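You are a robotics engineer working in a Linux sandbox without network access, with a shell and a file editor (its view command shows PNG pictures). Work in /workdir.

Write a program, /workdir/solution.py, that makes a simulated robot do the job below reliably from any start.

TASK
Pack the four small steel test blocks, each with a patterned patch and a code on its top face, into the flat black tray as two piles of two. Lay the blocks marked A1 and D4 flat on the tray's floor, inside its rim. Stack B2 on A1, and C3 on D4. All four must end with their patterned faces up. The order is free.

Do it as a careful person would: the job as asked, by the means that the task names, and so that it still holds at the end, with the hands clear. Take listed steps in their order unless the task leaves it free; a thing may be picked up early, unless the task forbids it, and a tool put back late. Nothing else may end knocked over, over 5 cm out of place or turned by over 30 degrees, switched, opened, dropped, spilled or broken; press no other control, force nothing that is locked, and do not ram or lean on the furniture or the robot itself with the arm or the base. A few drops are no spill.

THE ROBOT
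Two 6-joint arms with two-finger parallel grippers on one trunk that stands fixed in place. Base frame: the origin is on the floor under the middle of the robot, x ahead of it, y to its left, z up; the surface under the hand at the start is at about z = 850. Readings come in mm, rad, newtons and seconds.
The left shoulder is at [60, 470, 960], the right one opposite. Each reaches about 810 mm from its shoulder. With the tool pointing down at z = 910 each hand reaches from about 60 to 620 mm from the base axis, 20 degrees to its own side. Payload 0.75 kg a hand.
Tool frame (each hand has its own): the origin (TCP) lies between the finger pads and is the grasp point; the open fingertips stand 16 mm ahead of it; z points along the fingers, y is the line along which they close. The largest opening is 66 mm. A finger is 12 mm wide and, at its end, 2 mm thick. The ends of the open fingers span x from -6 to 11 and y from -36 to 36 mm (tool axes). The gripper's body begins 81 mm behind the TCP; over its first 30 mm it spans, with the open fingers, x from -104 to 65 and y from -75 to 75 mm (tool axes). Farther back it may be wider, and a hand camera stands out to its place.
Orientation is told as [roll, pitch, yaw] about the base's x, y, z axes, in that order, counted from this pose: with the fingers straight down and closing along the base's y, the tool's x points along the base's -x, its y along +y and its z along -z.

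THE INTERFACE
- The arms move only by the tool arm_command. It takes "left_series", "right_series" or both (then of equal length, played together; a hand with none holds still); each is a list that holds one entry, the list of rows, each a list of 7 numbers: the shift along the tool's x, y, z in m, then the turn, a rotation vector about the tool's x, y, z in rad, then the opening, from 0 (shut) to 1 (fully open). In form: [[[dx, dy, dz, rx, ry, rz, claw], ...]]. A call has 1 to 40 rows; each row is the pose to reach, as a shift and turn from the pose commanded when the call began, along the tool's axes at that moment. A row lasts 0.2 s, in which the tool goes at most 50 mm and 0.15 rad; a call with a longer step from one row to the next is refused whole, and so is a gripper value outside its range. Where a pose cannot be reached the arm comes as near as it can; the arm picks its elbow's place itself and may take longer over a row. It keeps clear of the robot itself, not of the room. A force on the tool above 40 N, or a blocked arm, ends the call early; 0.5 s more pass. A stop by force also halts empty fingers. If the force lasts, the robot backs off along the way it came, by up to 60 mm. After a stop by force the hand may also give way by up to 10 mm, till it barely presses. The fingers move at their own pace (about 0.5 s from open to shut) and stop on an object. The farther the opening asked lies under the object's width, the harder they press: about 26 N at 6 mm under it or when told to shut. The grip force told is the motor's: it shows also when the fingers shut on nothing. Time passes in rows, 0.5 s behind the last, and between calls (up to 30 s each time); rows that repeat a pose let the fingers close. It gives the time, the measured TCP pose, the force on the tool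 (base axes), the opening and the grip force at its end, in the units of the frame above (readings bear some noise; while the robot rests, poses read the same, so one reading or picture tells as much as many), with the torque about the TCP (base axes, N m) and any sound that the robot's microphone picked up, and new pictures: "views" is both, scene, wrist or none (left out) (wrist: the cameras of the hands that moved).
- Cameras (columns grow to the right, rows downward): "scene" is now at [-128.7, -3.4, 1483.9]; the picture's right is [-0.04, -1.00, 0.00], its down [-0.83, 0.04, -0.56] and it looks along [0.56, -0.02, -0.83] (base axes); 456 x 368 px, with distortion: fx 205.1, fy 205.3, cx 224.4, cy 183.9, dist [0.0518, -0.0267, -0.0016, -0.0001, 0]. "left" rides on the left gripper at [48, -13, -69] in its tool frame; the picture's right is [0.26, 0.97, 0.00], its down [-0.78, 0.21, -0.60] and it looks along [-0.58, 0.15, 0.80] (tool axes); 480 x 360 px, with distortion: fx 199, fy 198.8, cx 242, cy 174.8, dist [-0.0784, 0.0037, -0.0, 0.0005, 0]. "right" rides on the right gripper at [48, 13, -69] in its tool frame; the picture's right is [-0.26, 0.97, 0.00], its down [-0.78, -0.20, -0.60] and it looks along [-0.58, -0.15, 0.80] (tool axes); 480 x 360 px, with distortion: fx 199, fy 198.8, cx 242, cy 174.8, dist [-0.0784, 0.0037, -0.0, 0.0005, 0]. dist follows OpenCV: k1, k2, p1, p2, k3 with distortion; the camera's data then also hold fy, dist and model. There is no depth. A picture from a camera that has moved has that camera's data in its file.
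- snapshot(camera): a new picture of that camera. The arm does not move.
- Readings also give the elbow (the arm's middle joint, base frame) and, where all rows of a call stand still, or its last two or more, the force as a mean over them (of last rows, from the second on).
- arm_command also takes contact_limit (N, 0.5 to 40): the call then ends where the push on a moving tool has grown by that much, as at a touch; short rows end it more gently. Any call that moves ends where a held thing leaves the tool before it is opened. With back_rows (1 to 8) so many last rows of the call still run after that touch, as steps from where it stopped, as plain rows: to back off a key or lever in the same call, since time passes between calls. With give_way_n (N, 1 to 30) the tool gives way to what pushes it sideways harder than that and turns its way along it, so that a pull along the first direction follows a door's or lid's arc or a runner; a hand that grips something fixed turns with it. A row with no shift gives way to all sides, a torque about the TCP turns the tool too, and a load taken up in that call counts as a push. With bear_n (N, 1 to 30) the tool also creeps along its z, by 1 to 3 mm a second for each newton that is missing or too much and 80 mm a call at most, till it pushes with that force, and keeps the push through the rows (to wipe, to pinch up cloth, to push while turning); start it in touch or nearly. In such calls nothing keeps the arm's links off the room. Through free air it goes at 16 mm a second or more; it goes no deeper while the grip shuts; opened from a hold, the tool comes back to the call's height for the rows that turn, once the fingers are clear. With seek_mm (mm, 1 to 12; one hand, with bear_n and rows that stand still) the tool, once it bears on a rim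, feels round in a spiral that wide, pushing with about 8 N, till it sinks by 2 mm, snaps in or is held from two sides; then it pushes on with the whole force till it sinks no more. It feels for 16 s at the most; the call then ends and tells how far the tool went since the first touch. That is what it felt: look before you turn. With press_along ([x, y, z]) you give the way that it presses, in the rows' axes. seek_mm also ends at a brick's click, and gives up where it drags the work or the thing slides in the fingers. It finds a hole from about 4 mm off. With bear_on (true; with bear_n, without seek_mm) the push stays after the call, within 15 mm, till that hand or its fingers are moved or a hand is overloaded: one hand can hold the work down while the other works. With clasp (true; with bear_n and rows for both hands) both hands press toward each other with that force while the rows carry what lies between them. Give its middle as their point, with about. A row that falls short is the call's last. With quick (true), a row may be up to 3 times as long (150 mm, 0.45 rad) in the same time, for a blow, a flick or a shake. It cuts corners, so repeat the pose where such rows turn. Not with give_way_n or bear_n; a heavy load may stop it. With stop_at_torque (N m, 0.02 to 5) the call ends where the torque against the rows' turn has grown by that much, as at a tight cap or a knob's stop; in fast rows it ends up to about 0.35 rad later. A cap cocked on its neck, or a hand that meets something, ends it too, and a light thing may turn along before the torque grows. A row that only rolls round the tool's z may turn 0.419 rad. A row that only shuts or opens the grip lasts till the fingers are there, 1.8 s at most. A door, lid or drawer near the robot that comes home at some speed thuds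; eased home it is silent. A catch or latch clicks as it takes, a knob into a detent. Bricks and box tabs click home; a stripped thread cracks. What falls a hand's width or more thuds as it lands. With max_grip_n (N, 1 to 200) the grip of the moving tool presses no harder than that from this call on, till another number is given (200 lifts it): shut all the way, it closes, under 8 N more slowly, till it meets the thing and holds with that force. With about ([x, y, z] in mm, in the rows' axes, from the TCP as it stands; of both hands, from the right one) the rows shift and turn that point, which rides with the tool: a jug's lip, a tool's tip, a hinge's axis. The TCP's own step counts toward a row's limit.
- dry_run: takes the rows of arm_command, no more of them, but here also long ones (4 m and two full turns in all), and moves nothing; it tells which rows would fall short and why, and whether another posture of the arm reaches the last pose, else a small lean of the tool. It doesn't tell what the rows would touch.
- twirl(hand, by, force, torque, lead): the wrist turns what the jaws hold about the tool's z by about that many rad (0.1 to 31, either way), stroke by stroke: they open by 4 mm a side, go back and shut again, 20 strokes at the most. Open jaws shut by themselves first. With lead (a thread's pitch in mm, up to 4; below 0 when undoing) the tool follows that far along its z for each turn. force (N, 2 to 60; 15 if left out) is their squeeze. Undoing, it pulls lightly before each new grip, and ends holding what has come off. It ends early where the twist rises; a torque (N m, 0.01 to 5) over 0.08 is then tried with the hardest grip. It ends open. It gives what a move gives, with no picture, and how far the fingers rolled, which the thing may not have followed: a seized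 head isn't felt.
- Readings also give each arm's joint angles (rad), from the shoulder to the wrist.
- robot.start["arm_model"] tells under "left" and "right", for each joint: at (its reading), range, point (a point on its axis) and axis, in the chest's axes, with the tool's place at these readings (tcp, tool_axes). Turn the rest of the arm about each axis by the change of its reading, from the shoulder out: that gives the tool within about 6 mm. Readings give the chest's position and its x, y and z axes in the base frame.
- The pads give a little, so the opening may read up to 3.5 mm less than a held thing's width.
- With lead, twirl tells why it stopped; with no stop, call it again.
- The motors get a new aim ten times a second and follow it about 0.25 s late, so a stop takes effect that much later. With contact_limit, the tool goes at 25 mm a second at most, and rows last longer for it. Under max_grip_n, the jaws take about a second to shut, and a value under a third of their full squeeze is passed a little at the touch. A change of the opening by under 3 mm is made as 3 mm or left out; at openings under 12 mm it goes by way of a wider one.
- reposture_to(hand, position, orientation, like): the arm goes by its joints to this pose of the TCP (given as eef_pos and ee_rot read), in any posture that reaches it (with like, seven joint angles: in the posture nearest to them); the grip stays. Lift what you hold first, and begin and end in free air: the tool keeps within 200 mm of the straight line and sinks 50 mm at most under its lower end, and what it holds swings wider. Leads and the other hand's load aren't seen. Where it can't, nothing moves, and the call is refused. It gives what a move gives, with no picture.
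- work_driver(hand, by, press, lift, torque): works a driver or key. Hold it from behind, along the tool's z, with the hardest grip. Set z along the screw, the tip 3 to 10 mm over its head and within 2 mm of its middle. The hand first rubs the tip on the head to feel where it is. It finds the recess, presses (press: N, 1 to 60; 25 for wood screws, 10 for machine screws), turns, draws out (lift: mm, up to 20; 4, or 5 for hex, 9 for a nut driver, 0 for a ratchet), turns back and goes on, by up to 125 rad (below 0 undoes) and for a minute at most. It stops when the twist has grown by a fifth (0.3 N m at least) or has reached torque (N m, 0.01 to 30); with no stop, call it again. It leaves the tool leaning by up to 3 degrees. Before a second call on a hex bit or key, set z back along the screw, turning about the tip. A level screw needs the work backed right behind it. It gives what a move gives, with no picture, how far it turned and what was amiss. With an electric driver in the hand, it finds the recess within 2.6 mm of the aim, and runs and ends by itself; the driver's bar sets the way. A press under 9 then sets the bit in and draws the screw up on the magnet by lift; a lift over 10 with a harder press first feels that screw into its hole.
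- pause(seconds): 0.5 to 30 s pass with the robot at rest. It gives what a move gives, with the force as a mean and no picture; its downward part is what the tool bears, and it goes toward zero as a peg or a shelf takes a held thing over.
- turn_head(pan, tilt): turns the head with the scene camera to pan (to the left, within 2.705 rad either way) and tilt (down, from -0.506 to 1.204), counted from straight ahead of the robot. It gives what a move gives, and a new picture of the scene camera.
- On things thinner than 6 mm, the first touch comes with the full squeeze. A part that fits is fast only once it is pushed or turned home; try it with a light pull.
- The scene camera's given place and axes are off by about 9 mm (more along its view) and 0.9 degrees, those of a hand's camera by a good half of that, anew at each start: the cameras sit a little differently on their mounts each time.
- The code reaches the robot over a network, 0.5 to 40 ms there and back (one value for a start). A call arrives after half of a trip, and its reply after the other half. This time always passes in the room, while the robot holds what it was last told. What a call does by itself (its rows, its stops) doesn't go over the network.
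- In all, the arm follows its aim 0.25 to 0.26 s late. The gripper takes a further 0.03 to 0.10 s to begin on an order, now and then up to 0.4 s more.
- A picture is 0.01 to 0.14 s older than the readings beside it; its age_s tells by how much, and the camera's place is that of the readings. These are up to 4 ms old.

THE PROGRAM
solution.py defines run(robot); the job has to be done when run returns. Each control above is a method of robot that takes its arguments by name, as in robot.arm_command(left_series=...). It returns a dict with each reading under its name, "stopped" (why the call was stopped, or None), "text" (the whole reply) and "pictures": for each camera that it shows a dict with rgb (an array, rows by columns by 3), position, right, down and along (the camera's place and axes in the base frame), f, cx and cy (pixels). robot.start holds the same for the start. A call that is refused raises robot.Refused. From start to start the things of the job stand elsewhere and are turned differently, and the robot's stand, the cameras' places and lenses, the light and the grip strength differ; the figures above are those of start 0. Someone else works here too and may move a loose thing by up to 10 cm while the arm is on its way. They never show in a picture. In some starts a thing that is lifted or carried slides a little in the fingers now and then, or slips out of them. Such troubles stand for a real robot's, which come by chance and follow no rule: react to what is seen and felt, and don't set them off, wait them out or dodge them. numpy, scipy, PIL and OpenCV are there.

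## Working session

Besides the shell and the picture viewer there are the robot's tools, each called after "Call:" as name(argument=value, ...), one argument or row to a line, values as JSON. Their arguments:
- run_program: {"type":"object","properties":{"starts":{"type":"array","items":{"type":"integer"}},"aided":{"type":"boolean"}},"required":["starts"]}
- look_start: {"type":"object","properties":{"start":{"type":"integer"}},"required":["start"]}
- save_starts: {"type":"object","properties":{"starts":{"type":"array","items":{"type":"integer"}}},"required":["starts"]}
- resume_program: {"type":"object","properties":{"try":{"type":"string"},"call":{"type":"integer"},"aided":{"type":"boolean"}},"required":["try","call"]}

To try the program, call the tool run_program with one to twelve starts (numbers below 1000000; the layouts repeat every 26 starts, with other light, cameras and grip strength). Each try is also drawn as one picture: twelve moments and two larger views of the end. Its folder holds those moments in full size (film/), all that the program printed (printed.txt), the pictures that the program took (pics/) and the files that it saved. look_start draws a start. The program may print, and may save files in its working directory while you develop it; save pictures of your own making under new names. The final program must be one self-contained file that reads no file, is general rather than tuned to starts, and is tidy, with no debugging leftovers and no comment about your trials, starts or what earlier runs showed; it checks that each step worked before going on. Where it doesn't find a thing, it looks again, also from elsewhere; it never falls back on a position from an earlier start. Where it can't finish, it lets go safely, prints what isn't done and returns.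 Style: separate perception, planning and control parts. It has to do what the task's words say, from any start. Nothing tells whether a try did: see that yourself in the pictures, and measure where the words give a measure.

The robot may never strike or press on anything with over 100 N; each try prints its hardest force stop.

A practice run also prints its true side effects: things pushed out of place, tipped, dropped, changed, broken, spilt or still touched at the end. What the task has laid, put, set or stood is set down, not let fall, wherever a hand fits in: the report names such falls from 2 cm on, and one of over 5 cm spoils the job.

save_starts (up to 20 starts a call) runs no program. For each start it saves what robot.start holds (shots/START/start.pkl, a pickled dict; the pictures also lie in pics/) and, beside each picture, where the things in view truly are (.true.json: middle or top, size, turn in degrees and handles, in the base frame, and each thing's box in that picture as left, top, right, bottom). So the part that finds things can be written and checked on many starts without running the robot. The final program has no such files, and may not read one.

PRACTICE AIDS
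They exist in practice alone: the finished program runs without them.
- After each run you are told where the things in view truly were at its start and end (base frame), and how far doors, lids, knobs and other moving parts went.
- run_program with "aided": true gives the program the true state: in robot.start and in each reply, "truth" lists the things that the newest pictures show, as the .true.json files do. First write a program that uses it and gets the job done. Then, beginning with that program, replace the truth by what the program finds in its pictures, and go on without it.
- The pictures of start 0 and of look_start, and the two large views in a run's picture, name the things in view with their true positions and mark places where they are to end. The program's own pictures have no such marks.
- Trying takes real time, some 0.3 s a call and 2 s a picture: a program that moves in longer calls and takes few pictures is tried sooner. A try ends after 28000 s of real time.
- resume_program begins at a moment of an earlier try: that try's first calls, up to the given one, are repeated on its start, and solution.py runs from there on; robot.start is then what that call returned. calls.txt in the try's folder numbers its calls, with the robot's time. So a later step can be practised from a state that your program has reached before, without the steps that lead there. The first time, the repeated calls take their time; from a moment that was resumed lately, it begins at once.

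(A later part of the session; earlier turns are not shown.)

```bash
cd /workdir && cat src/20_planning.py
```

```text
# ---------------------------------------------------------------------------------- planning

SHOULDERS = {"left": np.array([60.0, 470.0, 960.0]), "right": np.array([60.0, -470.0, 960.0])}
UPPER_ARM, FOREARM, HAND_LENGTH = 305.8, 300.0, 200.0
TOOL_IN_WRIST = turn([0, np.pi / 2, 0])
# From shoulder to wrist. In a straighter arm the joints' friction reads as a force near the stop limit.
LONGEST_SPAN = 576.0
LONGEST_HOOKING_SPAN = 586.0
# How far out the weight of the arm and a block may act for the shoulder to raise them.
LONGEST_LEVER = 572.0

GRIP_LEANS = np.radians(np.arange(0, 46, 5))
DRAG_LEANS = np.radians(np.arange(20, 56, 5))
DRAG_SKEWS = np.radians([0, 10, -10, 20, -20])
PILE_TOP = TABLE_Z + 35.0
TIP_CLEARANCE = 4.0
OPENINGS = (FULL_OPENING, 56.0, 50.0)
CARRY_CLEARANCE = 17.0
LOWEST_CARRY = 32.0
DETOUR_COST = 1.0
FAILURE_COST = 0.6
HOOK_OPENING = 22.0
# Where a block can lie in the tray, with a cost: across it by choice, else along it.
SLOTS = [(Pose.flat(end * x, 0, TRAY_FLOOR, yaw + half), cost) for end, half in product((1, -1), (0, np.pi))
         for x, yaw, cost in ((40.0, np.pi / 2, 0.0), (42.0, 0.0, 2.0))]
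# The parts of the table that are searched, that a block may slide on, and that it may be carried over by choice.
WORK_AREA = np.array([[240.0, -540.0], [800.0, 340.0]])
SEARCH_SPOTS = [np.array([x, y, TABLE_Z]) for x, y in product((350, 480, 600, 700), (-360, -130, 100, 300))]
SLIDE_AREA = np.array([[300.0, -480.0], [760.0, 280.0]])
CARRY_AREA = np.array([[280.0, -500.0], [570.0, 280.0]])
NEAR_EDGE_X = 255.0
ROUND_THE_TRAY = np.array([(x, y, 0.0) for x, y in product((-140, -40, 40, 140), (-100, 100))])
REGRIP_SPOTS = list(product(range(315, 500, 35), range(-420, 260, 35)))


def tool_axes(yaw, lean=0.0):
    """Fingers down, then leaning away from the camera."""
    return turn(UP * yaw) @ turn([0, -lean, 0]) @ FINGERS_DOWN


def forearm_axes(azimuth, dip):
    return turn(UP * azimuth) @ turn([0, dip, 0])


class Arm:
    """An arm's kinematics. A `reading` is a pose as the motors tell it, a `tool` one as it truly is."""

    def __init__(self, side):
        self.side = side
        self.shoulder = SHOULDERS[side]
        self.tilt_error = np.eye(3)
        self.height_error = 0.0
        self.longest_lever = LONGEST_LEVER

    def bearing(self, point):
        return heading(point - self.shoulder)

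    def tilt_at(self, point):
        facing = turn(UP * self.bearing(point))
        return facing @ self.tilt_error @ facing.T

    def as_true(self, reading):
        return Pose(self.tilt_at(reading.p) @ reading.R, reading.p + UP * self.height_error)

    def as_read(self, tool):
        return Pose(self.tilt_at(tool.p).T @ tool.R, tool.p - UP * self.height_error)

    def wrist(self, reading):
        return reading.p - HAND_LENGTH * reading.R[:, 2] - self.shoulder

    def span(self, reading):
        return np.linalg.norm(self.wrist(reading))

    def lever(self, tool):
        return apart(tool.p - HAND_LENGTH * 2 / 3 * tool.R[:, 2], self.shoulder)

    def joints(self, reading):
        """Azimuth, dip of the upper arm, bend of the elbow and roll, pitch and spin of the wrist."""
        wrist = self.wrist(reading)
        span = np.clip(np.linalg.norm(wrist), 50.0, UPPER_ARM + FOREARM - 1)
        bend = np.arccos((span ** 2 - UPPER_ARM ** 2 - FOREARM ** 2) / (2 * UPPER_ARM * FOREARM))
        dip = (-np.arctan2(wrist[2], np.hypot(*wrist[:2]))
               - np.arctan2(FOREARM * np.sin(bend), UPPER_ARM + FOREARM * np.cos(bend)))
        m = forearm_axes(heading(wrist), dip + bend).T @ reading.R @ TOOL_IN_WRIST.T
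        return np.array([heading(wrist), dip, bend, np.arctan2(m[1, 0], -m[2, 0]),
                         np.arccos(np.clip(m[0, 0], -1, 1)), np.arctan2(m[0, 1], m[0, 2])])

    def reading_at(self, joints):
        azimuth, dip, bend, roll, pitch, spin = joints
        forearm = forearm_axes(azimuth, dip + bend)
        axes = forearm @ turn([roll, 0, 0]) @ turn([0, pitch, 0]) @ turn([spin, 0, 0]) @ TOOL_IN_WRIST
        wrist = self.shoulder + UPPER_ARM * forearm_axes(azimuth, dip)[:, 0] + FOREARM * forearm[:, 0]
        return Pose(axes, wrist + HAND_LENGTH * axes[:, 2])

    def effort(self, tool, slack=0.0, longest=LONGEST_SPAN):
        """Small for a pose that the arm takes with ease, infinite for one beyond its limits."""
        reading = self.as_read(tool)
        span = self.span(reading)
        if not 190 < span < longest + slack:
            return np.inf
        azimuth, _, _, roll, pitch, spin = self.joints(reading)
        loads = np.abs([max(0, span - 480) / 100, azimuth / 1.7, roll / 1.3, (pitch - 1.2) / 0.92, spin / 2.8])
        return 0.3 * (loads ** 2).sum() if loads[1:].max() < 1 + slack / 150 else np.inf

    def backed(self, tool, distance):
        """The tool drawn back along its fingers and still pointing at the same place, leaning as the arm needs it."""
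        axis = unit(np.cross(tool.p - self.shoulder, UP))
        for lean in sorted(np.arange(-0.6, 1.0, 0.01), key=abs):
            axes = turn(axis * lean) @ tool.R
            pose = Pose(axes, tool.p - distance * axes[:, 2])
            if self.span(self.as_read(pose)) < LONGEST_SPAN and self.joints(self.as_read(pose))[4] > 0.35:
                break
        return pose

    def hover(self, tool, distance):
        """Before a pose on the table; the more the tool leans, the higher, so that its camera looks down enough."""
        return self.backed(tool.shifted(UP * 80 * max(0.0, tool.tilt - 0.4)), distance)

    def vantage(self, spot, distance):
        """A pose from which the hand's camera shows a spot."""
        return self.backed(Pose(tool_axes(self.bearing(spot)), spot), distance)

    def parking(self):
        return Pose(FINGERS_DOWN, self.shoulder + [240, 0, 100])

    def path(self, start, end, step=30.0, via=()):
        """Readings on a way of straight legs, bent in where it leaves the reach.

        The wrist turns the way that its joint allows, and is done with that at the last of the points `via`.
        """
        def split(reading):
            lean, joints = turn_between(-UP, reading.R[:, 2]), self.joints(reading)
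            near = joints[0] - joints[5]
            yaw = near + wrap(heading(lean.T @ -reading.R[:, 0]) - near)
            return np.r_[reading.p, yaw, turn(-UP * yaw) @ turn_vector(lean)]

        def joined(parts):
            reading = Pose(turn(UP * parts[3]) @ turn(parts[4:]) @ FINGERS_DOWN, parts[:3])
            return reading.shifted(-max(0, self.span(reading) - longest) * unit(self.wrist(reading) * [1, 1, 0]))

        longest = max(LONGEST_SPAN, self.span(start), self.span(end))
        a, b = split(start), split(end)
        marks = np.cumsum([apart(*leg) + 1e-6 for leg in zip([a, *via], via)])
        stations = [a, *(np.r_[point[:2], (a + (b - a) * mark / marks[-1])[2:]] for point, mark in zip(via, marks)), b]
        readings = []
        for a, b in zip(stations, stations[1:]):
            count = int(max(np.linalg.norm(b[:3] - a[:3]) / step, np.linalg.norm(b[3:] - a[3:]) / 0.11)) + 1
            readings += [joined(a + (b - a) * k / count) for k in range(1, count + 1)]
        return readings


@dataclass
class Box:
    """An upright box that stands in the way."""
    pose: Pose
    half: np.ndarray
    top: float

    @staticmethod
    def of_block(code, pose):
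        return Box(pose.levelled(), BLOCK_HALF, pose(block_corners(code))[:, 2].max() + PATCH_RISE)

    @staticmethod
    def of_tray(pose):
        return Box(pose, TRAY_HALF, TABLE_Z + TRAY_HEIGHT)

    def gaps(self, points):
        """How far these points lie beside the box."""
        beyond = np.abs((np.atleast_2d(points) - self.pose.p) @ self.pose.R[:, :2]) - self.half
        return np.linalg.norm(np.maximum(beyond, 0), axis=1)


def tray_walls(pose):
    middle, half = (TRAY_HALF + TRAY_INSIDE) / 2, (TRAY_HALF - TRAY_INSIDE) / 2
    return [Box(pose @ Pose.flat(*(end * middle * across)), np.where(across, half, TRAY_HALF), TABLE_Z + TRAY_HEIGHT)
            for end, across in product((1, -1), np.eye(2))]


FOOTPRINT = np.array(list(product(np.linspace(-35, 35, 8), np.linspace(-20, 20, 5), [0.0])))


def hand_points(opening):
    """Points on the fingers, on the body and on the camera, in the tool frame."""
    points = [(x, y, -81) for x in (-104, -50, 0, 65) for y in np.linspace(-75, 75, 7)]
    points += [(x, y, -62) for x in (40, 56) for y in (-22, 0, 22)]
    for back, side in product((0, 4, 8, 13, 20, 28, 38), (1, -1)):
        xs = np.linspace(TIP_X[0] - 0.35 * back, TIP_X[1] + 0.2 * back, 3)
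        points += [(x, side * (opening / 2 + y), TIP_Z - back) for x in xs for y in (0, 2 + 0.43 * back)]
    return np.array(points, float)


HAND_POINTS = {opening: hand_points(opening) for opening in (*OPENINGS, HOOK_OPENING)}


def has_room(tool, opening, boxes, room):
    points = tool(HAND_POINTS[opening])
    return points[:, 2].min() > TABLE_Z - 1 and all(
        (box.gaps(points)[points[:, 2] < box.top + 1] > room).all() for box in boxes)


def widest_opening(tool, boxes):
    """How far the fingers can be open at this pose with room to spare; 0 if they do not fit in."""
    return next((opening for opening, room in zip(OPENINGS, (7.0, 4.0, 2.0)) if has_room(tool, opening, boxes, room)), 0.0)


def carry_heights(points, boxes):
    """The heights of a block's underside along a way: low, and rising in time over what lies near it."""
    needs = [box.top + CARRY_CLEARANCE - 0.6 * np.maximum(box.gaps(points) - 55, 0) for box in boxes]
    return np.maximum(np.max(needs, axis=0), TABLE_Z + LOWEST_CARRY)


def hazard(poses, boxes):
    """How badly a block would land if it were lost at these poses: the higher the thing under it, the worse."""
    points = np.vstack([pose(FOOTPRINT) for pose in poses])
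    near_edge = sum(pose.p[0] < NEAR_EDGE_X for pose in poses)
    return 10 * near_edge + sum(((box.top - TABLE_Z) / TRAY_HEIGHT) ** 3
                                * (box.gaps(points).reshape(len(poses), -1).min(1) < 8).sum() for box in boxes)


def within(area, point):
    return (area[0] < point[:2]).all() and (point[:2] < area[1]).all()


def on_table(code, x, y, yaw):
    return Pose.flat(x, y, TABLE_Z + face_height(code), yaw)


@dataclass
class Scene:
    """The arms, and what is known of the table. A lead is a spot worth a look, with the distance to look from."""
    arms: list
    tray: Pose = None
    tray_found: bool = False
    blocks: dict = field(default_factory=dict)
    packed: set = field(default_factory=set)
    leads: list = field(default_factory=list)
    last_seen: dict = field(default_factory=dict)
    failures: list = field(default_factory=list)

    def missing(self):
        return [code for code in CODES if code not in self.blocks] + ["the tray"] * (not self.tray_found)

    def undone(self):
        return [code for code in CODES if code not in self.packed]

    def covered(self):
        return {base for code, base in STACKED_ON.items() if code in self.packed}

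    def in_tray(self, pose, margin=0.0):
        return self.tray is not None and Box.of_tray(self.tray).gaps(pose(FOOTPRINT)).min() <= margin

    def move_tray(self, pose):
        """What is packed goes with the tray."""
        if self.tray is not None:
            pose = facing_like(self.tray, pose)
            for code in self.packed:
                self.blocks[code] = pose @ self.tray.inv() @ self.blocks[code]
        self.tray, self.tray_found = pose, True

    def lose_tray(self):
        self.tray_found = False
        self.last_seen["the tray"] = self.tray.p

    def forget(self, code):
        self.packed.discard(code)
        if code in self.blocks:
            self.last_seen[code] = self.blocks.pop(code).p

    def drop_leads(self, spot):
        self.leads = [lead for lead in self.leads if apart(lead[0], spot) > 28]

    def note(self, code, pose, exact):
        """Enters a block; only an exact sighting, one from near and with the tray, tells whether it is packed."""
        self.drop_leads(pose.p)
        if code is None:
            self.leads.append((pose.p, 90.0))
        elif code not in self.packed or np.linalg.norm(self.blocks[code].p - pose.p) > (9 if exact else 35):
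            for other in [other for other, known in self.blocks.items() if other not in self.packed
                          and apart(known.p, pose.p) < 28 and abs(known.p[2] - pose.p[2]) < 7]:
                self.forget(other)
            self.blocks[code] = pose
            self.packed.discard(code)
            if exact and self.lies_packed(code, pose):
                self.packed.add(code)

    def failure_cost(self, arm, tool):
        """Grows with each time that this arm has failed at about this pose."""
        steps = [tool.step_to(pose) for other, pose in self.failures if other is arm]
        return FAILURE_COST * sum(np.linalg.norm(step[:3]) < 25 and np.linalg.norm(step[3:]) < 0.13 for step in steps)

    def lies_on_table(self, code, pose):
        """False for a block that leans, or that the tray or another block may bear."""
        boxes = [box for box in self.block_boxes([code]) if apart(box.pose.p, pose.p) > 28 or pose.p[2] > box.top + 8]
        return pose.tilt < 0.13 and not self.in_tray(pose) and all(box.gaps(pose(FOOTPRINT)).min() > 0 for box in boxes)

    def block_boxes(self, but=()):
        return [Box.of_block(code, pose) for code, pose in self.blocks.items() if code not in but]

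    def boxes(self, but=(), piled=False):
        """What stands in the way: now or, if `piled`, once the tray is full."""
        return self.block_boxes(but) + ([Box(self.tray, TRAY_HALF, PILE_TOP)] if piled else tray_walls(self.tray))

    def is_free(self, code, place, margin):
        """Whether a block can stand at this place on the table, that far from anything else."""
        boxes = self.block_boxes([code]) + [Box.of_tray(self.tray)]
        return all(box.gaps(place(FOOTPRINT)).min() > margin for box in boxes)

    def goals(self, code):
        """The poses in which a block counts as packed, each with a cost."""
        rise = Pose.flat(z=face_height(code))
        if code in BASES:
            return [(self.tray @ slot @ rise, cost) for slot, cost in SLOTS]
        if STACKED_ON[code] not in self.packed:
            return []
        base = self.blocks[STACKED_ON[code]].levelled()
        return [(base @ Pose.flat(z=PATCH_RISE, yaw=yaw) @ rise, 0.0) for yaw in (0, np.pi)]

    def free_goals(self, code):
        boxes = self.block_boxes([code, STACKED_ON.get(code)])
        return [(goal, cost) for goal, cost in self.goals(code)
                if all(box.gaps(goal(FOOTPRINT)).min() > 4 for box in boxes)]

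    def lies_packed(self, code, pose):
        """Whether a block at this pose lies flat at one of its goals, within the rim."""
        most_shift, most_turn = (13.0, 0.3) if code in BASES else (8.0, 0.15)
        inside = (np.abs((self.tray.inv() @ pose)(FOOTPRINT)[:, :2]) < TRAY_INSIDE + (1 if code in BASES else 9)).all()
        return inside and pose.tilt < 0.09 and any(
            apart(goal.p, pose.p) < most_shift and abs(wrap(goal.yaw - pose.yaw)) < most_turn
            and abs(goal.p[2] - pose.p[2]) < 5.5 for goal, _ in self.goals(code))


@dataclass
class Grip:
    """An arm and the pose of a block in its tool frame. A grip that does not lift drags the block over the table."""
    arm: Arm
    held: Pose
    cost: float
    lifts: bool = True

    def tool(self, block):
        return block @ self.held.inv()

    def effort(self, block, slack=0.0):
        """For the block at this pose and, if it is to be lifted, at the height at which it is carried."""
        if not self.lifts:
            return self.arm.effort(self.tool(block), slack)
        tool = self.tool(block.shifted(UP * max(20.0, TABLE_Z + LOWEST_CARRY + 22 - block.p[2])))
        return self.arm.effort(tool, slack) if self.arm.lever(tool) < self.arm.longest_lever + slack else np.inf


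def grips(scene, code, lifts=True):
    """All grips across a block's width, with the pads at its middle and the tips just above its underside."""
    leans, skews = (GRIP_LEANS, [0.0]) if lifts else (DRAG_LEANS, DRAG_SKEWS)
    for arm, yaw, lean, skew in product(scene.arms, (0, np.pi), leans, skews):
        axes = tool_axes(yaw, lean)
        pad, tip = axes @ [np.mean(TIP_X), 0, TIP_Z - 5], axes @ [TIP_X[1], 0, TIP_Z]
        tool = Pose.flat(yaw=skew) @ Pose(axes, np.array([-pad[0], 0, TIP_CLEARANCE - face_height(code) - tip[2]]))
        yield Grip(arm, tool.inv(), 1.5 * lean ** 2 + 0.3 * lean + 1.5 * abs(skew), lifts)


def grips_at(scene, code, pose, choices, piled=False, slack=0.0):
    """Those of these grips that can take a block at this pose, with their whole cost."""
    boxes = scene.boxes([code], piled)
    costed = ((grip, grip.cost + grip.effort(pose, slack)) for grip in choices)
    return [replace(grip, cost=cost + scene.failure_cost(grip.arm, grip.tool(pose))) for grip, cost in costed
            if cost < np.inf and widest_opening(grip.tool(pose), boxes) >= (OPENINGS[-1] if grip.lifts else FULL_OPENING)]


def lifting_cost(scene, code, pose, choices):
    """The cost of the easiest grip that surely lifts a block at this pose, even beside a full tray."""
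    return min((grip.cost for grip in grips_at(scene, code, pose, choices, True, -12.0)), default=np.inf)


@dataclass
class Move:
    """One grip on a block and one place: its goal or, if not final, a spot for a new grip."""
    code: str
    grip: Grip
    place: Pose
    final: bool
    cost: float


def cheapest(plans):
    return min((plan for plan in plans if plan and plan.cost < np.inf), key=lambda plan: plan.cost, default=None)


def final_move(scene, code, grip):
    boxes = scene.boxes([code, STACKED_ON.get(code)])
    moves = (Move(code, grip, goal, True, grip.cost + cost + grip.effort(goal) + scene.failure_cost(grip.arm, grip.tool(goal)))
             for goal, cost in scene.free_goals(code))
    return cheapest(move for move in moves if move.cost < np.inf and widest_opening(grip.tool(move.place), boxes))


def plan_move(scene, code, origin, choices, aside=False):
    """The best move of a block with one of these grips: to its goal, or to where another grip gets it there.

    A block that is only to be put aside goes to a free spot, whether or not its goal can be reached from there.
    """
    best = cheapest(final_move(scene, code, grip) for grip in choices if not aside)
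    least = min((grip.cost for grip in choices), default=np.inf)
    if not choices or (best and best.cost < least + DETOUR_COST):
        return best
    onward = [move for move in (final_move(scene, code, grip) for grip in grips(scene, code)) if move]
    for (x, y), yaw in product(REGRIP_SPOTS, np.radians(range(0, 360, 30))):
        place = on_table(code, x, y, yaw)
        cost = DETOUR_COST + (apart(origin.p, place.p) + apart(place.p, scene.tray.p)) / 1500
        if (best and least + cost > best.cost) or not scene.is_free(code, place, 32):
            continue
        cost += min([move.cost + move.grip.effort(place, -12) for move in onward] + [5.0 if aside else np.inf])
        if least + cost < (best.cost if best else np.inf):
            first = cheapest(grips_at(scene, code, place, choices, True, -12.0))
            best = cheapest([best, first and Move(code, first, place, False, first.cost + cost)])
    return best


def viewing_shifts(scene, code, grip, place):
    """Where to hold a block, from its goal, so that it hides neither the tray's wall nor what it is to lie on."""
    tool = grip.tool(place)
    camera_side = tool.R[:, 1] * (1 if grip.arm.side == "right" else -1)
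    if code in BASES:
        ahead = unit(tool.R[:, 0] * [1, 1, 0]) * (10 + 20 * tool.tilt)
        shifts = [ahead + 8 * camera_side, ahead - 30 * camera_side, ahead + 35 * camera_side]
    else:
        shifts = [camera_side * -45, camera_side * 56]
    boxes = scene.boxes([STACKED_ON.get(code)])
    costs = [grip.effort(place.shifted(shift), 6) + np.linalg.norm(shift) / 40 + hazard([place.shifted(shift)], boxes)
             for shift in shifts]
    return [shifts[k] for k in np.argsort(costs) if costs[k] < np.inf]


def plan_route(scene, code, grip, start, place):
    """Tool poses from above the reading `start` to above a place: low, and rather round things than over them."""
    def way(via):
        readings = [start] + arm.path(start, arm.as_read(grip.tool(place)), 26.0, via)
        blocks = [arm.as_true(reading) @ grip.held for reading in readings]
        heights = carry_heights(np.array([block.p for block in blocks]), boxes) + face_height(code)
        return [Pose.flat(*block.p[:2], height, block.yaw) for block, height in zip(blocks, heights)]

    def cost(blocks):
        return sum(apart(a.p, b.p) for a, b in zip(blocks, blocks[1:])) / 25 + hazard(blocks, boxes)

    def strain(blocks):
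        return max(max(arm.span(arm.as_read(tool)) - LONGEST_SPAN, arm.lever(tool) - arm.longest_lever, 0)
                   + 100 * (arm.effort(tool, 20) == np.inf) for tool in map(grip.tool, blocks))

    arm, boxes = grip.arm, scene.boxes()
    corners = [corner for corner in scene.tray(ROUND_THE_TRAY) if within(CARRY_AREA, corner)]
    straight, *others = [way(via) for count in range(3) for via in permutations(corners, count)]
    allowed = strain(straight) + 6
    best = next(blocks for blocks in sorted([straight] + others, key=cost) if strain(blocks) < allowed)
    return [grip.tool(block) for block in best]


def search_order(near):
    """The spots of the search, those of one hand after those of the other, beginning near the given ones."""
    start = near[0] if near else np.array([480.0, -130.0, TABLE_Z])
    return sorted(SEARCH_SPOTS, key=lambda spot: (spot[1] * start[1] < 0, apart(spot, start)))


def drag_way(start, end):
    """The poses of a block that slides straight from one pose to another, turning evenly."""
    step = start.step_to(end)
    count = int(max(np.linalg.norm(step[:3]) / 15, abs(step[5]) / 0.2)) + 1
    return [start.nudged(step * k / count) for k in range(1, count + 1)]


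def slides_freely(scene, code, origin, poses):
    """Whether a block passes these poses without coming close to anything, or closer than it is."""
    boxes = [box for box in scene.boxes([code]) if box.top > origin.p[2] - face_height(code) + 3]
    return all(within(SLIDE_AREA, pose.p) for pose in poses) and all(
        min(box.gaps(pose(FOOTPRINT)).min() for pose in poses) > min(14.0, box.gaps(origin(FOOTPRINT)).min()) - 0.5
        for box in boxes)


def plan_drag(scene, code):
    """The easiest drag of a block to where it can be lifted. It goes no farther out, as other things stand there."""
    origin, lifting = scene.blocks[code], list(grips(scene, code))
    choices = sorted(grips_at(scene, code, origin, grips(scene, code, False)), key=lambda grip: grip.cost)
    if not choices or not scene.lies_on_table(code, origin):
        return None
    ends = []
    for way, length, twist in product(np.radians(range(90, 271, 15)), range(30, 181, 30), np.radians(range(-45, 46, 15))):
        place = Pose.flat(*(origin.p + length * turn(UP * way)[:, 0]), origin.yaw + twist)
        if scene.is_free(code, place, 16) and slides_freely(scene, code, origin, drag_way(origin, place)):
            ends.append((lifting_cost(scene, code, place, lifting) + length / 400 + abs(twist) / 5, place))
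    boxes, best = scene.boxes([code]), None
    for (cost, place), grip in product(sorted(ends, key=lambda end: end[0]), choices):
        if cost + grip.cost < (best.cost if best else np.inf) and all(
                grip.effort(pose) < np.inf and has_room(grip.tool(pose), FULL_OPENING, boxes, 6.0)
                for pose in reversed(drag_way(origin, place))):
            best = Move(code, grip, place, False, cost + grip.cost)
    return best


@dataclass
class Hook:
    """Two fingertips reach behind a block and draw it over the table, against the heading `way`."""
    code: str
    arm: Arm
    way: float
    length: float = 0.0
    cost: float = 0.0

    @property
    def ahead(self):
        return turn(UP * self.way)[:, 0]

    def far_side(self, block):
        """How far beyond the block's middle both tips are clear of it."""
        ahead, across = (vector @ block.R[:, :2] for vector in (self.ahead, np.cross(UP, self.ahead)))
        starts = np.outer((1, -1), across) * (HOOK_OPENING / 2 + 2)
        return ((BLOCK_HALF - np.sign(ahead) * starts) / (np.abs(ahead) + 1e-6)).min(1).max() + 9.0

    def tool(self, block, drawn=None):
        """The tips at the block's middle or, if `drawn` is given, that far along their way; as upright as is easy."""
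        beyond = 0.0 if drawn is None else self.far_side(block) - drawn
        tip = block.p + UP * (TIP_CLEARANCE - face_height(self.code)) + self.ahead * beyond
        for lean in np.radians(np.arange(10, 55.1, 1.5)):
            axes = tool_axes(self.way, lean)
            tool = Pose(axes, tip - axes @ [TIP_X[1], 0, TIP_Z])
            if self.arm.span(self.arm.as_read(tool)) < LONGEST_SPAN - 14:
                break
        return tool

    def effort(self, block, slack=0.0, drawn=0.0):
        return self.arm.effort(self.tool(block, drawn), slack, LONGEST_HOOKING_SPAN)

    def outcomes(self, block, length):
        """The block may keep its heading, or turn the side that the tips meet square to their way."""
        off = wrap(self.way - block.yaw, np.pi)
        twist = off if abs(off) < np.arctan2(*BLOCK_HALF[::-1]) else off - np.sign(off) * np.pi / 2
        return [Pose.flat(*(block.p - length * self.ahead), block.yaw + share * np.clip(twist, -length / 120, length / 120))
                for share in (0, 1)]


def plan_hook(scene, code, partial=False):
    """The easiest draw after which a block can be lifted; if `partial`, any that brings it nearer will do."""
    pose, lifting, hooks = scene.blocks[code], list(grips(scene, code)), []
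    boxes = scene.boxes([code])
    for arm, swerve in product(scene.arms, np.radians(range(-180, 180, 15))):
        hook = Hook(code, arm, arm.bearing(pose.p) + swerve)
        cost = 0.5 + hook.effort(pose) + hook.tool(pose).tilt + abs(swerve) / 4 + scene.failure_cost(arm, hook.tool(pose))
        for length in range(0, 181, 15):
            tool, ends = hook.tool(pose, length), hook.outcomes(pose, length)
            if (cost + hook.effort(pose, drawn=length) == np.inf or not has_room(tool, HOOK_OPENING, boxes, 4.0)
                    or not slides_freely(scene, code, pose, ends)):
                break
            if length > 0:
                after = [lifting_cost(scene, code, end, lifting) for end in ends]
                after = np.minimum(after, 4.0 - length / 100 * np.cos(swerve) if partial else np.inf)
                hooks.append(replace(hook, length=length, cost=cost + length / 400 + after.mean()))
    return cheapest(hooks)


def urgency(scene, move):
    """High for a move that is best made while the other pile is still low."""
    shifts = viewing_shifts(scene, move.code, move.grip, move.place)
    return not move.final, not shifts or apart(move.place.p + shifts[0], scene.tray.p) < apart(move.place.p, scene.tray.p), -move.cost


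def plan_step(scene):
    """Blocks that a full tray would put out of reach come first, then the lower blocks, then the upper ones."""
    def move(code, aside):
        pose = scene.blocks[code]
        return plan_move(scene, code, pose, grips_at(scene, code, pose, grips(scene, code)), aside)

    def fetch(code):
        far = all(grip.effort(scene.blocks[code]) == np.inf for grip in grips(scene, code))
        return (move(code, code not in due) or cheapest([plan_drag(scene, code), plan_hook(scene, code)])
                or far and plan_hook(scene, code, partial=True))

    def best_move():
        moves = [found for code in due if (found := move(code, False))]
        return cheapest(moves) if due[0] in BASES else max(moves, key=lambda found: urgency(scene, found), default=None)

    undone = scene.undone()
    due = [code for code in undone if code in BASES] or undone
    stray = [code for code in undone if scene.in_tray(scene.blocks[code])]
    hard = [code for code in undone if code not in stray
            and not grips_at(scene, code, scene.blocks[code], grips(scene, code), piled=True)]
    return (cheapest(map(fetch, hard)) or best_move() or cheapest(move(code, True) for code in stray)
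            or cheapest(plan_hook(scene, code, partial=True) for code in due if code in hard))
```

```bash
cd /workdir && cat src/30_control.py
```

```text
# ----------------------------------------------------------------------------------- control

SAFE_HEIGHT = TABLE_Z + 85.0
HELD_WIDTH = (35.0, 44.0)
SKEWED_WIDTH = 60.0
# From farther away a block's height and tilt are not seen well.
NEAR = 250.0
AT_SPOT = 55.0
MOST_STEPS = 30
MOST_DOUBTS = 2


class Trouble(Exception):
    """A step did not work; the job goes on after a new look."""


class Unfinished(Exception):
    """The job cannot be finished."""


class Hand(Arm):
    """Moves one arm against the friction of its joints, and looks through its camera.

    `goal` is the reading that the last move was to end at, `aim` the pose that the motors were given for it.
    """

    def __init__(self, robot, side):
        super().__init__(side)
        self.robot = robot
        self.opening = FULL_OPENING
        self.loaded = False
        self.parked = False
        self.trim = np.zeros((2, 6))
        self.read(robot.start)
        self.aim, self.goal = self.resting_aim(0.6), self.reading
        self.mount = self.reading.inv() @ camera_pose(robot.start["pictures"][side])
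        self.calibrated = False

    def read(self, reply):
        axes = Rotation.from_euler("xyz", reply[f"{self.side}_ee_rot"]).as_matrix() @ FINGERS_DOWN
        self.reading = Pose(axes, np.array(reply[f"{self.side}_eef_pos"], float))
        self.width = reply[f"{self.side}_width"]

    @property
    def pose(self):
        return self.as_true(self.reading)

    def view(self, picture):
        if not self.calibrated and self.width > FULL_OPENING - 2:
            mount = calibrate_mount(picture, self.mount, self.width)
            self.mount, self.calibrated = mount or self.mount, mount is not None
        view = View(picture, self.pose @ self.mount)
        view.cover_fingers(self.pose, self.width)
        return view

    def look(self):
        return self.view(self.send([self.aim], views="wrist")["pictures"][self.side])

    def level_on(self, seen, height):
        """Corrects the hand's pose by a thing that truly lies level at this height; gives that correction."""
        tilt, before = turn_between(seen.R[:, 2], UP), self.pose
        facing = turn(UP * self.bearing(before.p))
        self.tilt_error = facing.T @ tilt @ facing @ self.tilt_error
        self.height_error += height - (before.p + tilt @ (seen.p - before.p))[2]
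        return self.pose @ before.inv()

    def friction(self, reading):
        """How far each joint's aim must lead its angle to turn it backward (first row) and forward."""
        reach, lever = apart(self.wrist(reading), (0, 0)), apart(reading.p, self.shoulder)
        band = np.array([[-3, -4 - 0.062 * reach, -14, -4, -7, -6], [3, 12 - 0.012 * reach, 7, 4, 5, 6]])
        sag = self.loaded * np.array([[0, 0.024, 0.012, 0, 0, 0], [0, 0.018, 0.008, 0, 0, 0]]) * lever
        return (band - sag) / 1000 + self.trim

    def resting_aim(self, share=1.0):
        return self.reading_at(self.joints(self.reading) + share * self.friction(self.reading).mean(0))

    def send(self, aims, **options):
        steps = []
        for start, end in zip([self.aim] + aims, aims):
            step = start.step_to(end)
            count = int(max(np.linalg.norm(step[:3]) / 45, np.linalg.norm(step[3:]) / 0.12)) + 1
            steps += [start.nudged(step * k / count) for k in range(1, count + 1)]
        self.parked = False
        for first in range(0, len(steps), 18):
            part = steps[first:first + 18]
            rows = [np.r_[local.p / 1000, turn_vector(local.R), self.opening / FULL_OPENING].tolist()
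                    for local in (self.aim.inv() @ aim for aim in part)]
            reply = self.robot.arm_command(**{f"{self.side}_series": [rows]}, **options)
            self.read(reply)
            self.aim, self.goal = (self.reading, self.reading) if reply["stopped"] else (part[-1], self.goal)
            if self.loaded and self.width < HELD_WIDTH[0]:
                self.loaded = False
                raise Trouble(f"a block slipped from the {self.side} hand")
            if reply["stopped"]:
                raise Trouble(reply["stopped"])
        return reply

    def move(self, *tools, step=30.0, onward=False):
        """Goes straight through poses, with aims that lead the joints by their friction, and learns that friction.

        A move `onward` starts from the last goal and corrects nothing, so that it is smooth and keeps a push up.
        """
        ends = [self.goal if onward else self.reading] + [self.as_read(tool) for tool in tools]
        joints = self.joints(ends[0])
        lead, band = self.joints(self.aim) - joints, self.friction(ends[0])
        beyond = np.array([np.minimum(lead - band[0], 0), np.maximum(lead - band[1], 0)])
        aims, run = [], np.zeros(6)
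        for reading in (reading for start, end in zip(ends, ends[1:]) for reading in self.path(start, end, step)):
            change = self.joints(reading) - joints
            run = change + run * (run * change > 0)
            lead = np.clip(lead + 12 * change, *(self.friction(reading) + beyond))
            parts = 1 + int(abs(change[2]) / 0.09) * (self.span(reading) > LONGEST_SPAN - 45)
            aims += [self.reading_at(joints + change * k / parts + lead) for k in range(1, parts + 1)]
            joints = joints + change
        self.goal = ends[-1]
        self.send(aims)
        if not onward:
            error = self.joints(self.aim) - self.joints(self.reading) - self.friction(self.reading)
            self.trim += 0.4 * np.clip(error, -0.015, 0.015) * np.array([run < -0.02, run > 0.02])

    def reach(self, tool, tolerance):
        """Moves till the readings tell that the tool is there."""
        for _ in range(3):
            self.move(tool, step=20.0)
            error = self.pose.step_to(tool)
            if np.linalg.norm(error[:3]) < tolerance and np.linalg.norm(error[3:]) < 0.03:
                break

    def touch_down(self, deepest):
        """Sinks in small steps till the tool follows no more; False if it gets that deep freely."""
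        heights = [self.pose.p[2]]
        while heights[-1] > deepest:
            self.move(self.as_true(self.goal).shifted(-2.5 * UP), onward=True)
            heights.append(self.pose.p[2])
            if len(heights) > 2 and heights[-3] - heights[-1] < 1.8 and self.reading.p[2] > self.goal.p[2] + 3:
                return True
        return False

    def set_opening(self, opening):
        self.opening = opening
        self.send([self.aim])

    def let_go(self, opening):
        """Stops pressing, then opens."""
        self.goal = self.reading
        self.send([self.resting_aim()])
        self.loaded = False
        self.set_opening(opening)

    def withdraw(self):
        """Takes the empty hand up to where it can travel."""
        if self.pose.p[2] < SAFE_HEIGHT - 10:
            if self.opening == 0 and self.width > HELD_WIDTH[0]:
                self.let_go(min(FULL_OPENING, self.width + 10))
            self.move(self.backed(self.pose, 35.0), step=15.0)
            self.opening = FULL_OPENING
            self.move(self.backed(self.pose, max(0.0, SAFE_HEIGHT - self.pose.p[2]) / -self.pose.R[2, 2]))
        self.opening = FULL_OPENING

    def park(self):
        if not self.parked:
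            self.withdraw()
            self.move(self.parking(), step=40.0)
            self.parked = True


class Job:
    """Finds the things, takes the blocks to their goals one by one and checks each step by sight."""

    def __init__(self, robot):
        self.robot = robot
        self.hands = [Hand(robot, side) for side in SHOULDERS]
        self.scene = Scene(self.hands)
        self.doubts = 0

    def make_way(self, hand):
        for other in self.hands:
            if other is not hand:
                other.park()
        hand.withdraw()

    def nearer_hand(self, spot):
        return min(self.hands, key=lambda hand: apart(hand.shoulder, spot))

    def sight_tray(self, view, spot):
        """The tray in a view of this spot, or None. At a new place it must show whole, else it is a mere lead."""
        scene = self.scene
        distance = apart(scene.tray.p, spot) if scene.tray_found else 0.0
        if distance > 170:
            return None
        for code in scene.packed:
            view.cover_block(code, scene.blocks[code])
        fit = (scene.tray and refit_tray(view, scene.tray)) or (distance < 110 and find_tray(view, spot, 300))
        if not fit or not within(WORK_AREA, fit.pose.p):
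            return None
        if scene.tray and apart(scene.tray.p, fit.pose.p) < 120 or not scene.tray_found and shows_whole_tray(view, fit):
            return fit
        scene.leads.append((laid_flat(fit.pose).p - [30, 0, 0], 200.0))
        return None

    def sight_blocks(self, view, spot, tilted):
        """The blocks round a spot. One whose code is not legible counts as a known one only if it lies just so."""
        scene = self.scene
        fits = [fit for fit in find_blocks(view, spot, tilted) if fit and within(WORK_AREA, fit.pose.p)
                and (fit.code or all(apart(fit.pose.p, pose.p) > 36 for pose in scene.blocks.values()))]
        for code, pose in scene.blocks.items():
            fit = code not in scene.covered() and apart(pose.p, spot) < AT_SPOT and refit_block(view, code, pose)
            if fit and (fit.code or fit.distance < NEAR):
                fits.append(replace(fit, code=code))
        fits = distinct(fits)
        for fit in fits:
            view.cover_block(fit.code, fit.pose)
        return fits

    def observe(self, hand, spot, view=None, tilted=False):
        """Enters what a hand's camera shows round a spot; gives the codes of the blocks that it shows."""
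        scene, view = self.scene, view or hand.look()
        fits, tray = self.sight_blocks(view, spot, tilted), self.sight_tray(view, spot)
        if tray:
            scene.move_tray(laid_flat(tray.pose))
        resting = [scene.lies_on_table(fit.code, fit.pose) for fit in fits]
        level = [(fit.pose, TABLE_Z + face_height(fit.code)) for fit, rests in zip(fits, resting)
                 if rests and fit.code and fit.distance < NEAR]
        level += [(tray.pose, TABLE_Z)] if tray else []
        fix = hand.level_on(*min(level, key=lambda thing: apart(thing[0].p, spot))) if level else Pose.flat()
        eye = fix(view.pose.p)
        if tray:
            scene.move_tray(brought_to(TABLE_Z, fix @ tray.pose, eye))
        for fit, rests in zip(fits, resting):
            pose = fix @ fit.pose
            if rests:
                pose = brought_to(TABLE_Z + face_height(fit.code), pose, eye)
            elif tray:
                pose = scene.tray @ facing_like(scene.tray, tray.pose).inv() @ fit.pose
            scene.note(fit.code, pose, bool(tray) and fit.distance < NEAR and apart(pose.p, spot) < AT_SPOT)
        if scene.tray_found and not tray and apart(scene.tray.p, spot) < 60:
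            scene.lose_tray()
        return {fit.code for fit in fits}

    def look_at(self, spot, distance, tilted=False):
        hand = self.nearer_hand(spot)
        self.make_way(hand)
        hand.move(hand.vantage(spot, distance), step=40.0)
        return self.observe(hand, spot, tilted=tilted)

    def search(self):
        """Looks where missing things were last seen, then all over the table, till all are found."""
        scene = self.scene
        spots = [scene.last_seen[name] + shift for name in scene.missing() if name in scene.last_seen
                 for shift in ([0, 0, 0], [-70, 0, 0], [70, 0, 0])]
        spots = [(spot, 150.0) for spot in spots] + [(spot, 190.0) for spot in search_order(spots)]
        spots += [(spot + [-55, -100, 0], 140.0) for spot in search_order([])]
        for spot, distance in spots:
            tilted = any(code in scene.last_seen for code in scene.missing())
            for lead in list(scene.leads):
                if scene.missing() and any(lead is other for other in scene.leads):
                    self.look_at(*lead, tilted)
                    scene.drop_leads(lead[0])
            if scene.missing():
                self.look_at(spot, distance, tilted)
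        scene.leads = []
        if scene.missing():
            raise Unfinished("not found: " + ", ".join(scene.missing()))

    def close_in(self, code, plan):
        """Brings the open hand to just above its pose on a block, correcting by sight; gives the block's pose."""
        scene, hand, planned = self.scene, plan.arm, self.scene.blocks[code]
        self.make_way(hand)
        for distance in (90.0, 30.0, 30.0, 30.0):
            block = scene.blocks[code]
            hand.move(hand.hover(plan.tool(block), distance), step=40.0 if distance > 30 else 20.0)
            if code not in self.observe(hand, block.p, tilted=block.tilt > 0.06):
                scene.forget(code)
                raise Trouble(f"{code} is not where it was seen")
            block = scene.blocks[code]
            change = planned.step_to(block)
            if (code in scene.packed or np.linalg.norm(change[:3]) > 28 or np.linalg.norm(change[3:]) > 0.3
                    or plan.effort(block, 6) == np.inf):
                raise Trouble(f"{code} lies otherwise than planned for")
            error = hand.pose.step_to(hand.hover(plan.tool(block), 30.0))
            if np.linalg.norm(error[:3]) < 9 and np.linalg.norm(error[3:]) < 0.1:
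                return block
        raise Trouble(f"the hand does not come to rest over {code}")

    def take(self, code, grip):
        """Grips a block; gives the pose at which it lies."""
        scene, hand, block = self.scene, grip.arm, self.close_in(code, grip)
        tool = grip.tool(block)
        opening = widest_opening(tool, scene.boxes([code]))
        if not opening:
            raise Trouble(f"the fingers have no room beside {code}")
        if opening < FULL_OPENING:
            hand.set_opening(opening)
        hand.reach(tool.shifted(UP * 10), 3.0)
        hand.reach(tool, 2.0)
        scene.forget(code)
        hand.set_opening(0.0)
        if not HELD_WIDTH[0] < hand.width < (HELD_WIDTH[1] if grip.lifts else SKEWED_WIDTH):
            raise Trouble(f"the grip on {code} failed")
        hand.loaded = grip.lifts
        return block

    def lift(self, code, hand, tool):
        """Raises the held block; if the arm is too weak for that out here, it is left lying."""
        start = hand.pose
        for _ in range(2):
            hand.move(tool, step=15.0)
            if hand.pose.p[2] > tool.p[2] - 9:
                return
        hand.longest_lever = min(hand.longest_lever, hand.lever(tool)) - 15
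        hand.move(start, step=10.0)
        hand.touch_down(TABLE_Z)
        hand.let_go(OPENINGS[1])
        raise Trouble(f"the {hand.side} arm cannot lift {code} here")

    def carry(self, code, grip, place):
        hand = grip.arm
        lifted, *way = plan_route(self.scene, code, grip, hand.reading, place)
        if hand.pose.p[2] < lifted.p[2] - 8:
            self.lift(code, hand, lifted)
        hand.move(*way)

    def look_past_load(self, code, grip):
        """A view with the held block masked; the grip is corrected by where that block is seen."""
        hand = grip.arm
        view = hand.look()
        grip.held = fit_held_block(view, code, hand.pose, grip.held) or grip.held
        view.cover_block(code, hand.pose @ grip.held)
        return view

    def sight_goal(self, code, grip, view):
        """Places the tray and its contents anew, by a packed block if one shows; False if the goal does not show."""
        scene, hand = self.scene, grip.arm
        mark = STACKED_ON.get(code) or min(scene.packed - scene.covered(), default=None)
        block = mark and refit_block(view, mark, scene.blocks[mark])
        tray = self.sight_tray(view, hand.pose.p)
        if block:
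            known = scene.blocks[mark].levelled()
            fix = hand.level_on(block.pose, known.p[2])
            seen = (fix @ block.pose).levelled()
            scene.move_tray(seen @ known.inv() @ scene.tray)
            if tray and apart(scene.tray.p, fix(tray.pose.p)) > 12:
                scene.move_tray(laid_flat(fix @ tray.pose))
                scene.note(mark, seen, True)
        elif tray:
            scene.move_tray(laid_flat(hand.level_on(tray.pose, TABLE_Z) @ tray.pose))
        return bool(block or (tray and code in BASES))

    def line_up(self, code, grip, place):
        """Carries a block to beside its goal, from where the camera sees that; gives the goal as it is seen."""
        scene, hand, misses = self.scene, grip.arm, 0
        for _ in range(5):
            shifts = viewing_shifts(scene, code, grip, place)
            shift = shifts[misses % len(shifts)] if shifts else 0.0
            self.carry(code, grip, place.shifted(shift))
            sighted = self.sight_goal(code, grip, self.look_past_load(code, grip))
            goals = [goal for goal, _ in scene.free_goals(code)]
            place = min(goals, key=lambda goal: np.linalg.norm(goal.step_to(place) * [1, 1, 1, 200, 200, 200]), default=None)
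            if place is None or grip.effort(place, 6) == np.inf:
                raise Trouble(f"the goal of {code} is not free or beyond reach")
            if sighted and apart((hand.pose @ grip.held).p, place.p + shift) < 14:
                return place
            misses += not sighted
        scene.lose_tray()
        scene.forget(STACKED_ON.get(code))
        raise Trouble(f"the goal of {code} does not show")

    def set_down(self, code, grip, place, doubt):
        """Lowers the held block till it is borne and lets go; `doubt` is how far the height may be off."""
        hand, tool = grip.arm, grip.tool(place)
        hand.reach(tool.shifted(UP * (doubt + 15)), 3.0)
        hand.move(tool.shifted(UP * doubt), step=10.0)
        if not hand.touch_down(tool.p[2] - doubt - 3) or hand.pose.p[2] > tool.p[2] + doubt:
            raise Trouble(f"{code} was not borne at the expected height")
        self.scene.blocks[code] = place
        hand.let_go(min(60.0, widest_opening(tool, self.scene.boxes([code, STACKED_ON.get(code)])) or OPENINGS[-1]))

    def deliver(self, move):
        """Puts the held block at its place or, where that fails again and again, aside."""
        scene, code, grip, hand = self.scene, move.code, replace(move.grip), move.grip.arm
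        for attempt in range(6):
            try:
                if move.final:
                    return self.set_down(code, grip, self.line_up(code, grip, move.place), 8.0 if code in BASES else 5.0)
                self.carry(code, grip, move.place)
                self.look_past_load(code, grip)
                return self.set_down(code, grip, move.place, 12.0)
            except Trouble as trouble:
                scene.last_seen[code] = laid_flat(hand.pose).p
                if not hand.loaded:
                    raise
                print(trouble)
            scene.failures.append((hand, grip.tool(move.place)))
            move = plan_move(scene, code, hand.pose, [grip], aside=attempt > 1 or not scene.tray_found) or plan_move(
                scene, code, hand.pose, [grip], aside=True) or move
        raise Unfinished(f"no place found for {code}")

    def check_place(self, hand, code):
        """Draws the hand back and looks how the block has come to lie."""
        spot, tool = self.scene.blocks[code].p, hand.pose
        hand.move(hand.backed(tool, 35.0), step=15.0)
        hand.opening = FULL_OPENING
        hand.move(hand.backed(tool, 110.0))
        if code not in self.observe(hand, spot):
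            self.scene.forget(code)

    def drag(self, move, origin):
        hand = move.grip.arm
        self.scene.last_seen[move.code] = move.place.p
        hand.move(*(move.grip.tool(pose) for pose in drag_way(origin, move.place)), step=15.0)
        hand.let_go(FULL_OPENING)

    def hook(self, hook):
        scene, code, hand = self.scene, hook.code, hook.arm
        block = self.close_in(code, hook)
        tools = [hook.tool(block, drawn) for drawn in np.arange(0, hook.length + 1, 7.5)]
        hand.set_opening(HOOK_OPENING)
        hand.reach(tools[0].shifted(UP * (THICKNESS[code] + 8)), 3.0)
        scene.forget(code)
        scene.last_seen[code] = block.p - hook.ahead * hook.length
        hand.move(tools[0].shifted(UP * 10), step=10.0)
        hand.move(*tools, step=12.0, onward=True)
        hand.move(tools[-1].shifted(UP * 27 + hook.ahead * 6), step=10.0, onward=True)

    def doubt_all(self):
        """With no way left, all is looked for anew, a few times at most."""
        self.doubts += 1
        if self.doubts > MOST_DOUBTS:
            raise Unfinished("no way found to take the next block")
        self.scene.lose_tray()
        for code in self.scene.undone():
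            self.scene.forget(code)

    def advance(self):
        """Makes one step; a way of taking a block that fails is avoided from then on."""
        scene, plan = self.scene, plan_step(self.scene)
        if plan is None:
            return self.doubt_all()
        means = plan if isinstance(plan, Hook) else plan.grip
        tool = means.tool(scene.blocks[plan.code])
        try:
            if means is plan:
                return self.hook(plan)
            origin = self.take(plan.code, means)
            if not means.lifts:
                return self.drag(plan, origin)
        except Trouble:
            scene.failures.append((means.arm, tool))
            raise
        self.deliver(plan)
        return self.check_place(means.arm, plan.code)

    def confirm(self):
        """A last look at both piles."""
        scene = self.scene
        seen = self.look_at(scene.tray.p + UP * 30, 110.0)
        for code in STACKED_ON:
            if code not in seen and code not in self.look_at(scene.blocks[code].p, 90.0):
                scene.forget(code)
        return not scene.undone() and scene.tray_found

    def pack(self):
        for hand in self.hands:
            self.observe(hand, hand.pose.p + [100, 0, 0], hand.view(self.robot.start["pictures"][hand.side]))
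        for _ in range(MOST_STEPS):
            try:
                self.search()
                if self.scene.undone():
                    self.advance()
                elif self.confirm():
                    return
            except Trouble as trouble:
                print(trouble)
        raise Unfinished("too many steps failed")

    def clear_hands(self):
        """Sets down what is still held, and parks the hands."""
        for hand, _ in product(self.hands, range(3)):
            try:
                if hand.loaded:
                    hand.touch_down(TABLE_Z)
                    hand.let_go(OPENINGS[1])
                hand.park()
            except Trouble as trouble:
                print(trouble)


def run(robot):
    job = Job(robot)
    try:
        job.pack()
        print("Done: B2 lies on A1 and C3 on D4, in the tray.")
    except (Unfinished, robot.Refused) as reason:
        print(f"Not done: {', '.join(job.scene.undone())} not seen packed ({reason}).")
    finally:
        job.clear_hands()
```

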